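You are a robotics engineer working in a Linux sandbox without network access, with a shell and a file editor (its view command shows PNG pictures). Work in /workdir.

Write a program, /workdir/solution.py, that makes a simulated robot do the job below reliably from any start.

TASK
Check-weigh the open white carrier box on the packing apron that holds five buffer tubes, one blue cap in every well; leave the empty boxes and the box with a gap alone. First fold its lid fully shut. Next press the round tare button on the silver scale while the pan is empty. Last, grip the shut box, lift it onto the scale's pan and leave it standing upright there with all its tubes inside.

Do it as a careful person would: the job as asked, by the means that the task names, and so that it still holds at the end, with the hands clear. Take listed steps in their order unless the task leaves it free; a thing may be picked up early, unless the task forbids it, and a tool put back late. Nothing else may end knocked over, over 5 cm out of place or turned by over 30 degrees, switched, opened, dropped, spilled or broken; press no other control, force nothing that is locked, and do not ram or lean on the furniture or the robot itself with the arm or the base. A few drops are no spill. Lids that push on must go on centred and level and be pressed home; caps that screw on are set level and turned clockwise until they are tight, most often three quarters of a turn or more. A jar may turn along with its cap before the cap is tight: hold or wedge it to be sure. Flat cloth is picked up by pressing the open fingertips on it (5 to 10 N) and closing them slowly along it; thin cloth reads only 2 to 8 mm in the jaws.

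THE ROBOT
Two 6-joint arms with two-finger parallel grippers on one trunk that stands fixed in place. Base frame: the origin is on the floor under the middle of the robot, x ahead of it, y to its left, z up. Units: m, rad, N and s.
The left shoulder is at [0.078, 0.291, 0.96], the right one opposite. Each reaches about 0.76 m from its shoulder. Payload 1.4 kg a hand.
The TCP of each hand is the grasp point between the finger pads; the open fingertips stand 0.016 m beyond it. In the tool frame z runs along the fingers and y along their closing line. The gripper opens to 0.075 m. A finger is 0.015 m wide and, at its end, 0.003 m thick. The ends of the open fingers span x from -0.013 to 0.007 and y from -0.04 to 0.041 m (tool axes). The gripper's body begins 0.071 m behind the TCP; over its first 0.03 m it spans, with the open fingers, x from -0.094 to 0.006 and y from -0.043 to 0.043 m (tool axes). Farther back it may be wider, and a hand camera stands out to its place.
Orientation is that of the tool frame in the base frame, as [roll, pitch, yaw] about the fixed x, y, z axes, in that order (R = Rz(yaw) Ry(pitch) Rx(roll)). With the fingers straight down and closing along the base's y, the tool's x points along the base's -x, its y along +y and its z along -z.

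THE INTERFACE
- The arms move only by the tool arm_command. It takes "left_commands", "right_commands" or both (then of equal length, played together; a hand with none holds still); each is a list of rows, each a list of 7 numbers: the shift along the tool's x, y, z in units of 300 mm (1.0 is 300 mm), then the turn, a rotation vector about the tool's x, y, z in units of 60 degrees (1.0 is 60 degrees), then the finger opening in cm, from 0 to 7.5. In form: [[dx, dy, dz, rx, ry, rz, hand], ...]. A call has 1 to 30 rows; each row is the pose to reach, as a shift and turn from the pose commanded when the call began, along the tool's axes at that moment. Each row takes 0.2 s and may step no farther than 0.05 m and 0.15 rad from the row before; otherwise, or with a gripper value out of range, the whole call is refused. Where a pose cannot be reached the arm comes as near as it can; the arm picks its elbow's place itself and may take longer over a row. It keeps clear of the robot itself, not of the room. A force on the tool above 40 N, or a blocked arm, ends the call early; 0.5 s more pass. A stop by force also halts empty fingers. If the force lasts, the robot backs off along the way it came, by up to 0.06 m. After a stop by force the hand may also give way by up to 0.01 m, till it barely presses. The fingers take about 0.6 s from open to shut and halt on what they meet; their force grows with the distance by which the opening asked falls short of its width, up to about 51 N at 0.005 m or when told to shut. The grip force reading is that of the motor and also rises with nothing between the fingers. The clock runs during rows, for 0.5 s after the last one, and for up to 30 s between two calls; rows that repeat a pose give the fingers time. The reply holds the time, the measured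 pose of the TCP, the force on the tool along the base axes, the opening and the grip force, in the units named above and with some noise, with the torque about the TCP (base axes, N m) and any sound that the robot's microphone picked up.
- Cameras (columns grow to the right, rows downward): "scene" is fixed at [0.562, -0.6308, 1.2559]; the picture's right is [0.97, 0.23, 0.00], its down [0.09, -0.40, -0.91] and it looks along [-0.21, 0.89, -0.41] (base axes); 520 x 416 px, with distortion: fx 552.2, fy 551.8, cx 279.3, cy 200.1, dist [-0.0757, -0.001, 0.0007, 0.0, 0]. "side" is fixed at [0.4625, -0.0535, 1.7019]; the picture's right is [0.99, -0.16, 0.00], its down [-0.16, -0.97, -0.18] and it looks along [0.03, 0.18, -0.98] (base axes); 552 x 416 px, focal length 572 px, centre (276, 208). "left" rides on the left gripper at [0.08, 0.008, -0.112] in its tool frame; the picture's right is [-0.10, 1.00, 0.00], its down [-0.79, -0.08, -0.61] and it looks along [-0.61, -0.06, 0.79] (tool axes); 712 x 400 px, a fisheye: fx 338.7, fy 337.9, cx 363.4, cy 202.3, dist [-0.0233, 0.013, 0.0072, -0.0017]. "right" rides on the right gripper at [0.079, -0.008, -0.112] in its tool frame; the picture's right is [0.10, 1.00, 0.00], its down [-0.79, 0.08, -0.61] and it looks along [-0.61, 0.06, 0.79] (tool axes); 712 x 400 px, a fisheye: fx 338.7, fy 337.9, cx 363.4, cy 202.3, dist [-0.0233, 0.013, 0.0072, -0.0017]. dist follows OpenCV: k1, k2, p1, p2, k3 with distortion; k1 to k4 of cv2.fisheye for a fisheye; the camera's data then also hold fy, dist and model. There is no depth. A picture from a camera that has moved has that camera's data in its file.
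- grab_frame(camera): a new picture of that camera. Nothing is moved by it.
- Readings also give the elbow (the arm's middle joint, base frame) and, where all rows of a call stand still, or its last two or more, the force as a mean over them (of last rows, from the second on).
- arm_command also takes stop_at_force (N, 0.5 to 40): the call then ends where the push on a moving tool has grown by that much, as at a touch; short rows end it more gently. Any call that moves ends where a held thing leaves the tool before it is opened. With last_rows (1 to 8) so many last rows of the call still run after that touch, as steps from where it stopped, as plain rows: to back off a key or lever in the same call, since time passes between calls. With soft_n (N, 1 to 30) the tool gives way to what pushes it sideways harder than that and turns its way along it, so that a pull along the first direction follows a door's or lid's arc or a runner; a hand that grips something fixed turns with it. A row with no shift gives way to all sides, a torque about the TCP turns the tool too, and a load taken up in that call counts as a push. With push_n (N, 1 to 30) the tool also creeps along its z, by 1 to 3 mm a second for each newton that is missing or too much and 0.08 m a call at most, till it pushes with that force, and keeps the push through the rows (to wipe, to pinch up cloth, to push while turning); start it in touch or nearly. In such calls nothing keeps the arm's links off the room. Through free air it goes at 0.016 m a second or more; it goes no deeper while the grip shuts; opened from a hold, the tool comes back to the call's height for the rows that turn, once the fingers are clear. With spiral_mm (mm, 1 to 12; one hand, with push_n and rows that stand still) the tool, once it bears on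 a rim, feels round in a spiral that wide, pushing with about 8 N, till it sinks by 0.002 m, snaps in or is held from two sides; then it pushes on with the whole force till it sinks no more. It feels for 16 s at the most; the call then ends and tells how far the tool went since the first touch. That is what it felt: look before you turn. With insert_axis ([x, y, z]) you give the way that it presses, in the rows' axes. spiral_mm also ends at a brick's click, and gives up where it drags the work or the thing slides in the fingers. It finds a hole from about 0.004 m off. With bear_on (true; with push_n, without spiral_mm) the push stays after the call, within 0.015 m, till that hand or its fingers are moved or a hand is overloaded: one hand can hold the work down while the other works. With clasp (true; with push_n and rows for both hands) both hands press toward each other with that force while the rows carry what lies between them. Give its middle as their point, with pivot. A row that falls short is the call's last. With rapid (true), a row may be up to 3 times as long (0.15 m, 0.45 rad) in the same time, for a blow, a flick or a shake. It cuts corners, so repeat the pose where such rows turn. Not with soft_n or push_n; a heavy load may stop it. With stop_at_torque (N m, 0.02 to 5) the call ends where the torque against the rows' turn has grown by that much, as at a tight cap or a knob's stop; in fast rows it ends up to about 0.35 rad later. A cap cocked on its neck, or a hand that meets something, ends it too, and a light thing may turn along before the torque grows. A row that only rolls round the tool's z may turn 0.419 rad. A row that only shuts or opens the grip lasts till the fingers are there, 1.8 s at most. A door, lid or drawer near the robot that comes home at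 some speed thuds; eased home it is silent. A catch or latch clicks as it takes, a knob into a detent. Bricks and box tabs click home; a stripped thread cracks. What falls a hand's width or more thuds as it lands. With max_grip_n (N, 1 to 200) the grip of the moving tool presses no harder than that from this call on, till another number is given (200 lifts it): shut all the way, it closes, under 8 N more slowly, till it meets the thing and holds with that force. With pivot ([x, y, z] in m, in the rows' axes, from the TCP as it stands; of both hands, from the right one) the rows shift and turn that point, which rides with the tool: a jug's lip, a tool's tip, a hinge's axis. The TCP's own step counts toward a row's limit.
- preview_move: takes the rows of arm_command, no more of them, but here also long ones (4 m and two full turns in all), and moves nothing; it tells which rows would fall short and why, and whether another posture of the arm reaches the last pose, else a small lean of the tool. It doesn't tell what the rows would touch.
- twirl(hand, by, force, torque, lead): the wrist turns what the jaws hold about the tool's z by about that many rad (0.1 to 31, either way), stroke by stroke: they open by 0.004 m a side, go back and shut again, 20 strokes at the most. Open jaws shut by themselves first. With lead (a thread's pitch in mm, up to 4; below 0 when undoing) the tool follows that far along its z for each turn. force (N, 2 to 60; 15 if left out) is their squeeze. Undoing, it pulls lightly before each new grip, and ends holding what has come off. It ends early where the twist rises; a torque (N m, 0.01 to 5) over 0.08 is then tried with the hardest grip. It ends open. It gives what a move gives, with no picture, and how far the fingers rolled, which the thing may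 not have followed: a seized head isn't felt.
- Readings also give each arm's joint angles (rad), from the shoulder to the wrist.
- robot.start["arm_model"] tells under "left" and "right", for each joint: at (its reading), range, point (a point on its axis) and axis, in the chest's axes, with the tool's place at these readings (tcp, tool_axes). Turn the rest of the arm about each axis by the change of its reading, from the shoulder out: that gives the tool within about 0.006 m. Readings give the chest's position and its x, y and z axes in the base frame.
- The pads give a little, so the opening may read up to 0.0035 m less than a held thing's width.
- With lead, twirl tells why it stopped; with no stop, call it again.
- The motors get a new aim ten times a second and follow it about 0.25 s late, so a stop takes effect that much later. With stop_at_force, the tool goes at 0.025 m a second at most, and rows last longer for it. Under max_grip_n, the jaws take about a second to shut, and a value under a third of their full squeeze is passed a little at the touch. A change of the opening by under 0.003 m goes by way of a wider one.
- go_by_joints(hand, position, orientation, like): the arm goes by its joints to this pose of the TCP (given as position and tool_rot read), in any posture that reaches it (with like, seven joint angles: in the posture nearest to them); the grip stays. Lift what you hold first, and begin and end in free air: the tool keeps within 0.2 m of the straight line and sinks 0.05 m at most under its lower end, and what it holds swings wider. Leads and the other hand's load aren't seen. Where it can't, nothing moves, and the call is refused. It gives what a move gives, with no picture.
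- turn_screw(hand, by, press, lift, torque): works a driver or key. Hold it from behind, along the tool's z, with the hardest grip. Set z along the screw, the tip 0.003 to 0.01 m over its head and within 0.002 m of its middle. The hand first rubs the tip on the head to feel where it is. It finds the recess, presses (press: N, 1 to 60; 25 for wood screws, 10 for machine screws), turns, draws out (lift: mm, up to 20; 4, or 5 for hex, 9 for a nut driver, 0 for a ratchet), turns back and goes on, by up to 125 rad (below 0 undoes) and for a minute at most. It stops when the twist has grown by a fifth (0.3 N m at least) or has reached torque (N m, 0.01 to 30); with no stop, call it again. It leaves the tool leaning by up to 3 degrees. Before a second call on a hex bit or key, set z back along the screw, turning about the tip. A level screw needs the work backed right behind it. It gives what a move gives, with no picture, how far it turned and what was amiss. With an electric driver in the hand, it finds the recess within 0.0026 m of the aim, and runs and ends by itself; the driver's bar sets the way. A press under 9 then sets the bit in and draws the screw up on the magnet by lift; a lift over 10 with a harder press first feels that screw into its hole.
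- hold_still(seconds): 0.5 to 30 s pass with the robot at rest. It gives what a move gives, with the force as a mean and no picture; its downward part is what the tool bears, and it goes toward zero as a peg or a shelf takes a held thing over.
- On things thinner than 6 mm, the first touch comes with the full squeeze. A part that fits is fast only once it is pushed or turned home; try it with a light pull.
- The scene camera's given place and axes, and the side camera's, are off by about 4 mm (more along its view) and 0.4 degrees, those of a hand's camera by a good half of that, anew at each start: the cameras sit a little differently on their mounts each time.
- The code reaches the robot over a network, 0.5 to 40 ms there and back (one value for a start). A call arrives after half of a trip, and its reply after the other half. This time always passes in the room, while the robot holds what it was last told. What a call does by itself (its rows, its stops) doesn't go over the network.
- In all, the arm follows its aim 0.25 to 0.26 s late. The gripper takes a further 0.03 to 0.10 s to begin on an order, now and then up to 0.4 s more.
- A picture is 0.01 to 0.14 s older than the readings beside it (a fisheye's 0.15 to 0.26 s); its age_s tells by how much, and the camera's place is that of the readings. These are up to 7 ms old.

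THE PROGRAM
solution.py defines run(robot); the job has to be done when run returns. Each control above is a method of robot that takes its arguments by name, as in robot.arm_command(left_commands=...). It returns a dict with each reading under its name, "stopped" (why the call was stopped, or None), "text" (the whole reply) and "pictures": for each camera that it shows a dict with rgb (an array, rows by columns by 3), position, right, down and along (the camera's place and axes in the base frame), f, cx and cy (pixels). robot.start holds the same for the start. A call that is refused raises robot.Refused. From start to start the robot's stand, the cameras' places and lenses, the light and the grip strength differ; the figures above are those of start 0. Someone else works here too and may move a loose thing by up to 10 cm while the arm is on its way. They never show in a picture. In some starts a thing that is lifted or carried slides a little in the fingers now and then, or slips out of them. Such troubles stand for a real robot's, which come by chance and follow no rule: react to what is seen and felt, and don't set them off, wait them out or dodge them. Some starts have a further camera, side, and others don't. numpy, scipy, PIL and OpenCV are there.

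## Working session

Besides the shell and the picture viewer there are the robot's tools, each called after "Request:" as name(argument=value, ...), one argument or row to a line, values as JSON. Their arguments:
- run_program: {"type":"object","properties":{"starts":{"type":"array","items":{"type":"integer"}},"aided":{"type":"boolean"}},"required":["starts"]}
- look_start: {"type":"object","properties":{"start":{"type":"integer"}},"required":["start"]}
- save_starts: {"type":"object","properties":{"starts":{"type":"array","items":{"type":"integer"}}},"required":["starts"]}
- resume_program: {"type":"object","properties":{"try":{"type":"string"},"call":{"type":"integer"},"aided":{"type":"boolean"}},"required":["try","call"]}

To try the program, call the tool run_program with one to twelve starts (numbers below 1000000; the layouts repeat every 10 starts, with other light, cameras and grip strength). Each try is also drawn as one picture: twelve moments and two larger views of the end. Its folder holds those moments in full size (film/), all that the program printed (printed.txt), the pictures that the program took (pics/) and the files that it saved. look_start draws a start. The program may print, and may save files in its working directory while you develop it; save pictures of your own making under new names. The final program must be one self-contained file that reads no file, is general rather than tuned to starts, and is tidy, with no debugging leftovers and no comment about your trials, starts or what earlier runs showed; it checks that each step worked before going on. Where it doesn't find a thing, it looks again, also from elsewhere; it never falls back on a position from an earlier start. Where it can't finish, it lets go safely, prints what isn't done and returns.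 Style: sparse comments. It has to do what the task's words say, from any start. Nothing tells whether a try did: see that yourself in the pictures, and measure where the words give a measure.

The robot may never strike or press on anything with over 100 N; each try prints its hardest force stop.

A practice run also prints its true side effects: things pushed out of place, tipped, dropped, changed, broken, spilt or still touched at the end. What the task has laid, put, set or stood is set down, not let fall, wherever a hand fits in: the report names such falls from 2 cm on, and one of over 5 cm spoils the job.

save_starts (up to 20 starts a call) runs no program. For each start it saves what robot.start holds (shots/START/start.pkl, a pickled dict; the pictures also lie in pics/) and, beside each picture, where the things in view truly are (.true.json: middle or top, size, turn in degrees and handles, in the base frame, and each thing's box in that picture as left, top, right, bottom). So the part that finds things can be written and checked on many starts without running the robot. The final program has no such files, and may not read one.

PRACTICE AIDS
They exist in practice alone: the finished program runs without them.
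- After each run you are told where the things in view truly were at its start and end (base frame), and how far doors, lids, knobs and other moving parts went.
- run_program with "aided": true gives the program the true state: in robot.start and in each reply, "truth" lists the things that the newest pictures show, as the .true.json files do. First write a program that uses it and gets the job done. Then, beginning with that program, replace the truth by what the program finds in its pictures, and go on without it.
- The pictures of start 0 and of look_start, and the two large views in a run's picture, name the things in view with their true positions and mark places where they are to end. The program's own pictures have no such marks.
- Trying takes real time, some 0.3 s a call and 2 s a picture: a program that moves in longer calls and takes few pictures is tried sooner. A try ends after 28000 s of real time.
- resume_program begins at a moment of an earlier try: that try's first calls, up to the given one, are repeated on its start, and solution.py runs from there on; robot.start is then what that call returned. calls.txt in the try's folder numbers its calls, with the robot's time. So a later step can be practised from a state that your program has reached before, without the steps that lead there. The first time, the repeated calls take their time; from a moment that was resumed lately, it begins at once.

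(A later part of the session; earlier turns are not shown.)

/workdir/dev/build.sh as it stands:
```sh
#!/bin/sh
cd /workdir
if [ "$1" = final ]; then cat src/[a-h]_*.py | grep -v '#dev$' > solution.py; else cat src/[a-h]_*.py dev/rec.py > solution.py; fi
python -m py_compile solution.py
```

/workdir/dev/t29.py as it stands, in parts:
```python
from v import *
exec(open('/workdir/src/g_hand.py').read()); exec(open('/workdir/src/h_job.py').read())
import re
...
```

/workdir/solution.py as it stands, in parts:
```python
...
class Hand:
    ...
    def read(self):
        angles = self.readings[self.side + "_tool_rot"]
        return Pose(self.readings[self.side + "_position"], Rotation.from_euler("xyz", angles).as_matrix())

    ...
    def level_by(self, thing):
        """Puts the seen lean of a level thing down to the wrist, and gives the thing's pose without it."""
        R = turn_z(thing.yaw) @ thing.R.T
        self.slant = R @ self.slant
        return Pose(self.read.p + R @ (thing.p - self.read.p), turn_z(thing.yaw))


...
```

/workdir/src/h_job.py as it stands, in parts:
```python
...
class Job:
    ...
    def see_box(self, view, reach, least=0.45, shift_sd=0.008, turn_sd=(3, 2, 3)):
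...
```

```bash
cd /workdir && sed -n 800,1166p solution.py
```

```text
        raise Setback("it is out of reach")

    def park(self, hand):
        hand.rise(CLEAR)
        hand.grip = WIDE
        rest = Pose([0.31, 0.24 * hand.out, 1.03], tool_axes(0, 10))
        if norm(hand.read.p - rest.p) > 0.04:
            hand.go(rest)

    def lookouts(self, first, skip):
        """Yields hands and their views of the apron, from one place after another."""
        for hand in (first, self.other(first)):
            hand.rise(CLEAR)
            self.park(self.other(hand))
            for x, y, tilt in np.roll(LOOKOUTS, -skip, 0):
                hand.grip = WIDE
                hand.go(Pose([x, y * hand.out, 1.02], tool_axes(-10 * hand.out, tilt)), hold=1)
                yield hand, hand.look()

    def sightings(self, view):
        """Yields likely fits of the box with its lid's angle: by its five caps or near its former place."""
        for guess in cap_rows(view, *area_ahead(view)):
            ways = [guess, turned_round(guess)]
            if self.front_known:
                ways = [min(ways, key=lambda pose: abs(wrap(pose.yaw - self.box.yaw)))]
            fit, lid = max((fit_box(view, way, OPEN_LID, 0.009) for way in ways), key=lambda seen: seen[0].score)
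            if lid > 60 and is_full(view, fit.pose):
                yield fit, lid
        if self.front_known:
            former = Pose([*self.box.p[:2], BENCH + BOX_H], self.box.R)
            for lid in (0, 35, 90):
                yield fit_box(view, scan(view, box_outline(lid), former, 0.12).pose, lid, 0.009)

    def find_box(self):
        for hand, view in self.lookouts(self.left, self.searches["box"]):
            self.searches["box"] += 1
            fit, lid = max(self.sightings(view), key=lambda seen: seen[0].score, default=(None, None))
            if fit and fit.score > 0.55:
                self.box, self.lid, self.box_known = hand.level_by(fit.pose), lid, True
                return
        raise Setback("the box is not in sight")

    def see_box(self, view, reach, least=0.45, shift_sd=0.008, turn_sd=(3, 2, 3)):
        fit, lid = fit_box(view, self.box, self.lid, reach, shift_sd, turn_sd)
        if fit.score < least:
            self.box_known = False
            raise Setback("the box is not where it was")
        self.lid = lid
        return fit.pose

    def fix_box(self, hand, far=False):
        view = hand.look()
        self.box = hand.level_by(self.see_box(view, 0.03, turn_sd=4) if far else self.see_box(view, 0.012))
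        return view

    def follow_box(self, hand):
        """Keeps track of the box while a finger is on it."""
        pose = self.box.inverse() * self.see_box(hand.look(), 0.009, 0.35, (0.004, 0.008, 0.004), (4, 1.5, 2))
        if abs(pose.R[1, 2]) > np.sin(np.radians(6)):
            raise Setback("the box began to tip")
        self.box = self.box.moved(self.box.R[:, 1] * pose(FOOT)[1])

    def over_lid(self, x, y, z, tilt):
        """A pose with the fingers leant over the lid to bear on its brim; a push near the hinge would tip the box."""
        t, away = np.radians(tilt), facing_away(self.box)
        swing = hinge_side(self.box) * np.degrees(np.arcsin((0.577 * np.cos(t) - 0.19) / np.sin(t)))
        return tip_at(self.box([0, y, z]) + x * away.R[:, 0], tool_axes(away.yaw + swing, tilt))

    def find_front(self):
        """Tells the front wall, opposite the hinge, by its blue stripe."""
        def aside(tilt):
            away = facing_away(self.box)
            axes = tool_axes(away.yaw + 25 * hinge_side(self.box), tilt)
            return Pose(self.box([0, -0.025, 0.065]) - 0.05 * away.R[:, 0], axes)

        for _ in range(2):
            hand, tilt = self.choose(self.hands, range(35, 61, 5), lambda hand, t: [aside(t)])
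            hand.go(aside(tilt), hold=1)
            view, lid = hand.look(), self.lid
            pose = self.see_box(view, 0.03, 0.4, turn_sd=4)
            if stripe_blue(view, pose) > 0.025:
                self.box, self.front_known = hand.level_by(pose), True
                return
            self.box, self.lid = turned_round(self.box), lid
        self.box_known = False
        raise Setback("the box's front is not in sight")

    def swing_lid(self):
        corners = list(product((-0.01, 0.045), (-0.01, 0.05)))
        hand, tilt = self.choose(self.hands, range(40, 61, 5),
                                 lambda hand, t: [self.over_lid(0.012, y, z, t) for y, z in corners])
        hand.grip = 0
        hand.go(self.over_lid(-0.035, 0.01, 0.06, tilt), hold=1)
        self.fix_box(hand, far=True)
        hand.go(self.over_lid(-0.005, 0.047, 0.045, tilt))
        hand.go(self.over_lid(0.005, 0.049, 0.02, tilt), step=0.015)
        self.fix_box(hand)
        hand.go(self.over_lid(0.005, 0.048, -0.002, tilt), step=0.008)
        self.fix_box(hand)
        hand.settle(self.over_lid(0.005, 0.046, -0.004, tilt), 0.003)
        for y, z in SWING:
            hand.go(self.over_lid(0.005, y, z, tilt), step=0.003)
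            self.follow_box(hand)
            if self.lid < TUCK_LID - 3:
                break
        hand.rise(self.box.p[2] + 0.045, 0.01)
        hand.go(self.over_lid(-0.04, 0, 0.04, tilt))
        self.fix_box(hand)

    def tuck_lid(self):
        def tip(x, z, tilt, turn=0):
            away, y = facing_away(self.box), BOX_W / 2 - 0.014 * np.cos(np.radians(self.lid))
            return tip_at(self.box([0, y, z]) + x * away.R[:, 0], tool_axes(away.yaw + turn, tilt))

        hand, tilt = self.choose(self.hands, range(30, 61, 5),
                                 lambda hand, t: [tip(0.015, z, t) for z in (-0.025, 0.04)])
        hand.grip = 0
        hand.go(tip(-0.035, 0.04, tilt))
        self.fix_box(hand, far=True)
        if self.lid > TUCK_LID + 5:
            return
        hand.go(tip(-0.002, 0.022, tilt), step=0.01)
        self.fix_box(hand)
        hand.settle(tip(-0.002, 0.014, tilt), 0.002)
        for _ in range(10):
            hand.push_down(0.004)
            self.follow_box(hand)
            if self.lid < SHUT_LID:
                hand.push_down(0.008)
                break
        hand.rise(self.box.p[2] + 0.045, 0.008)
        hand.go(tip(-0.04, 0.035, max(tilt, 40), 15))
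        self.fix_box(hand, far=True)

    def shut_lid(self):
        for _ in range(6):
            if self.lid < SHUT_LID:
                return
            if self.lid > TUCK_LID:
                self.swing_lid()
            else:
                self.tuck_lid()
        raise Setback("the lid doesn't stay shut")

    def find_scale(self):
        for hand, view in self.lookouts(self.right, self.searches["scale"]):
            self.searches["scale"] += 1
            fit = find_scale(view, *area_ahead(view))
            if fit and fit.score > 0.45:
                self.scale, self.scale_known = hand.level_by(fit.pose), True
                return
        raise Setback("the scale is not in sight")

    def see_scale(self, view, reach):
        fit = search(view, scale_outline(), self.scale, reach)
        if fit.score < 0.42:
            self.scale_known = False
            raise Setback("the scale is not where it was")
        return fit.pose

    def fix_scale(self, hand, reach):
        self.scale = hand.level_by(self.see_scale(hand.look(), reach))

    def tare(self):
        def tip(hand, z, tilt):
            return tip_at(self.scale(BUTTON + z * UP), tool_axes(-20 * hand.out, tilt))

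        hand, tilt = self.choose((self.right, self.left), range(10, 51, 5),
                                 lambda hand, t: [tip(hand, z, t).moved((0.02, 0, 0)) for z in (-0.02, 0.07)])
        hand.grip = 0
        for z, reach in ((0.06, 0.024), (0.025, 0.012), (0.012, 0.009)):
            hand.go(tip(hand, z, tilt), step=0.03 if z > 0.05 else 0.01)
            self.fix_scale(hand, reach)
        hand.settle(tip(hand, 0.006, tilt), 0.0015, 4)
        for _ in range(9):
            reply = hand.push_down(0.003)
            if "click" in str(reply.get("heard")):
                hand.push_down(0.006)
                self.tared = True
                break
        hand.rise(CLEAR)
        if not self.tared:
            raise Setback("the tare button didn't click")

    def standing_at(self, point, turn):
        """The box's pose with its foot on this point of the scale's frame, turned against the scale."""
        yaw = wrap(self.scale.yaw, 180) + turn
        return Pose(self.scale(point + BOX_H * UP), turn_z(yaw + self.box.yaw - facing_away(self.box).yaw))

    def pick_up(self, hand, tilt):
        """Grips the box; `held` is then its pose in the tool's frame."""
        hand.grip = 0.06
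        hand.go(grasp(self.box, -0.05, 0.07, tilt))
        self.fix_box(hand, far=True)
        hand.go(grasp(self.box, -0.005, 0.035, tilt), step=0.015)
        self.fix_box(hand)
        if self.lid > SHUT_LID + 3:
            raise Setback("the lid is not shut")
        for z in (0.005, 0.004 - GRIP_DEPTH):
            hand.go(grasp(self.box, 0, z, tilt), step=0.008)
            view = hand.look()
            seen = self.see_box(view, 0.006, 0.35, (0.003, 0.005, 0.003), (1.5, 1, 2))
            self.box = self.box.moved(self.box.R[:, 1] * self.box.inverse()(seen.p)[1])
            self.box = self.box.moved(np.clip(top_offset(view, self.box), -0.006, 0.006) * UP)
        hand.settle(grasp(self.box, 0, -GRIP_DEPTH, tilt), 0.0015)
        self.held = hand.pose.inverse() * self.box
        self.held.p[1] = 0
        hand.set_grip(BOX_W + 0.012)
        hand.set_grip(0, hold=6, max_grip_n=GRIP_FORCE)
        if not hand.holds(BOX_W):
            raise Setback("the fingers missed the box")
        self.see_held(hand)
        self.box = Pose(hand.pose(self.held.p), self.box.R)

    def see_held(self, hand):
        """Keeps track of the box in the fingers, and gives how far it has slid since the last look."""
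        slide = top_offset(hand.look(), hand.pose * self.held)
        if not hand.holds(BOX_W):
            raise Setback("the box slipped out")
        self.held = self.held.moved(slide * self.held.R[:, 2])
        return slide

    def clear_of_scale(self, box):
        rim = (self.scale.inverse() * box)([(x * BOX_L, y * BOX_W, 0) for x in (-0.5, 0, 0.5) for y in (-0.5, 0.5)])
        return (abs(rim[:, :2]) > (SCALE_L / 2 + 0.02, SCALE_W / 2 + 0.02)).any(1).all()

    def carry(self, hand, start, goal):
        """Takes the box over the goal, low above bench and scale. A long slide over the bench calls for a new grip."""
        way = start.toward(goal) * (1, 1, 0, 1, 1, 1)
        blocked = [not self.clear_of_scale(start.nudged(share * way)) for share in np.arange(21) / 20] + [True]
        edge = max(blocked.index(True) - 1, 0) / 20
        climb = max(goal.p[2] - start.p[2], 0) + 0.004
        low = [(0, 0), (edge / 2, 0), (edge, 0)] if edge else []
        high = [(edge, climb), ((edge + 1) / 2, climb), (1, climb)] if edge < 1 else []
        slid = 0
        for share, height in low + high:
            self.box = start.nudged(share * way).moved((height + CARRY_GAP) * UP)
            for _ in range(3):
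                hand.go(self.box * self.held.inverse(), step=0.012)
                hand.settle(self.box * self.held.inverse(), 0.004, 2)
                slide = self.see_held(hand)
                slid += slide
                if abs(slid) > MOST_SLIDE and share <= edge and not blocked[0]:
                    raise Setback("the box slid in the fingers")
                if abs(slide) < 0.003:
                    break

    def carry_to_pan(self, hand, turn):
        start = self.box
        self.carry(hand, start, self.standing_at(PAN, turn))
        try:
            for reach in (0.024, 0.009):
                self.fix_scale(hand, reach)
                hand.settle(self.standing_at(PAN + CARRY_GAP * UP, turn) * self.held.inverse(), 0.003, 2)
        except Setback:
            if hand.holds(BOX_W):
                self.carry(hand, self.standing_at(PAN, turn), start)
            raise
        self.box = self.standing_at(PAN, turn).moved((-CREEP, 0, 0.004))
        hand.go(self.box * self.held.inverse(), step=0.004)

    def set_down(self, hand):
        """Lowers a held box till the arm bears on it with more than its joints' friction, and lets go."""
        if not hand.holds(BOX_W):
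            return
        heights = [np.inf, hand.read.p[2]]
        for _ in range(20):
            hand.push_down(0.004)
            heights.append(hand.read.p[2])
            if heights[-3] - heights[-1] < 0.0015 and heights[-1] - hand.aim.p[2] > 0.0115:
                break
        hand.push_down(-0.008)
        self.box = Pose(hand.pose(self.held.p), self.box.R)
        hand.set_grip(BOX_W + 0.012, hold=2)
        hand.set_grip(0.06)
        hand.go(hand.pose.moved(0.05 * UP - 0.02 * facing_away(self.box).R[:, 0]), step=0.01)

    def hand_over(self):
        """Stands the box beside the scale, turned toward the hand that works on the scale's side."""
        side = np.sign(self.scale.inverse()(self.box.p)[1])
        goal = self.standing_at(np.array([-0.06, side * 0.135, -SCALE_H]), 25 * side)
        hand, tilt = self.choose(self.hands, range(35, 56, 4), lambda hand, t: grasps([self.box, goal], t))
        hand.rise(CLEAR)
        try:
            self.pick_up(hand, tilt)
            self.carry(hand, self.box, goal)
        finally:
            self.set_down(hand)
        self.handed_over = True

    def weigh(self):
        def poses_for(hand, option):
            tilt, turn = option
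            return grasps([self.box, self.standing_at(PAN, -turn * hand.out)], tilt)

        options = [(tilt, turn) for turn in (60, 50, 40, 30) for tilt in range(35, 52, 4)] + [(55, 35), (55, 0)]
        one_hand = any(hand.reaches(poses_for(hand, option), EASY_BEND) for hand in self.hands for option in options)
        if not (one_hand or self.handed_over):
            self.hand_over()
        hand, (tilt, turn) = self.choose(self.hands, options, poses_for)
        hand.rise(CLEAR)
        hand.grip = WIDE
        hand.go(grasp(self.standing_at(PAN, -turn * hand.out), -0.06, 0.03, tilt), hold=1)
        self.fix_scale(hand, 0.03)
        try:
            self.pick_up(hand, tilt)
            self.carry_to_pan(hand, -turn * hand.out)
        finally:
            self.set_down(hand)
        self.check(hand)

    def check(self, hand):
        hand, tilt = self.choose([hand], range(28, 60, 6), lambda hand, t: [grasp(self.box, -0.07, 0.06, t)])
        hand.grip = WIDE
        hand.go(grasp(self.box, -0.07, 0.06, tilt), hold=1)
        view = hand.look()
        box, scale = self.see_box(view, 0.021, turn_sd=4), self.see_scale(view, 0.021)
        eye, foot = scale.inverse()(view.eye), scale.inverse()(box(FOOT))
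        off = eye + (foot - eye) * eye[2] / (eye[2] - foot[2]) - PAN
        self.box = hand.level_by(box)
        if abs(off[0]) > 0.013 or abs(off[1]) > 0.022 or (scale.inverse() * box).lean > 10:
            raise Setback("the box doesn't stand in the middle of the pan")
        if self.lid > SHUT_LID + 3:
            raise Setback("the lid is not shut")

    def work(self):
        if not self.box_known:
            self.find_box()
        if not self.front_known:
            self.find_front()
        self.shut_lid()
        if not self.scale_known:
            self.find_scale()
        if not self.tared:
            self.tare()
        self.weigh()

    def withdraw(self):
        for hand in self.hands:
            if hand.opening > hand.grip + 0.004:
                hand.set_grip(max(0.06, hand.opening + 0.005))
            hand.rise(CLEAR, 0.012)
        for hand in self.hands:
            self.park(hand)

    def left_undone(self):
        steps = ["shutting the lid"] * (self.lid > SHUT_LID + 3) + ["taring the scale"] * (not self.tared)
        return ", ".join(steps + ["standing the box on the pan"])


def run(robot):
    def succeeds(step):
        try:
            step()
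            return True
        except (Setback, robot.Refused, ValueError) as why:
            print("Setback:", why)
            return False

    job = Job(robot)
    for _ in range(10):
        done = succeeds(job.work)
        clear = any(succeeds(job.withdraw) for _ in range(3))
        if done:
            print("Done: the shut box stands on the tared scale." if clear else "Not done: taking the hands away")
            return
    print("Not done:", job.left_undone())
```

```bash
cd /workdir && grep -n "fix_box" src/h_job.py | grep "=" ; python - <<'E'
import re
p='src/h_job.py'
s=open(p).read()
old="""        self.box = hand.level_by(self.see_box(view, 0.03, turn_sd=4) if far else self.see_box(view, 0.012))
        return view
"""
new="""        self.box = hand.level_by(self.see_box(view, 0.03, turn_sd=4) if far else self.see_box(view, 0.012))
"""
print(old in s)
s=s.replace(old,new)
open(p,'w').write(s)
E
grep -n -A5 "def fix_box" src/h_job.py; dev/build.sh final; wc -l solution.py; md5sum solution.py
```

```text
121:    def fix_box(self, hand, far=False):
166:        self.fix_box(hand, far=True)
193:        self.fix_box(hand, far=True)
209:        self.fix_box(hand, far=True)
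274:        self.fix_box(hand, far=True)
True
121:    def fix_box(self, hand, far=False):
122-        view = hand.look()
123-        self.box = hand.level_by(self.see_box(view, 0.03, turn_sd=4) if far else self.see_box(view, 0.012))
124-
125-    def follow_box(self, hand):
126-        """Keeps track of the box while a finger is on it."""
1165 solution.py
26b99d92ee5ffdf535b2bf1b66e1db8f  solution.py
```

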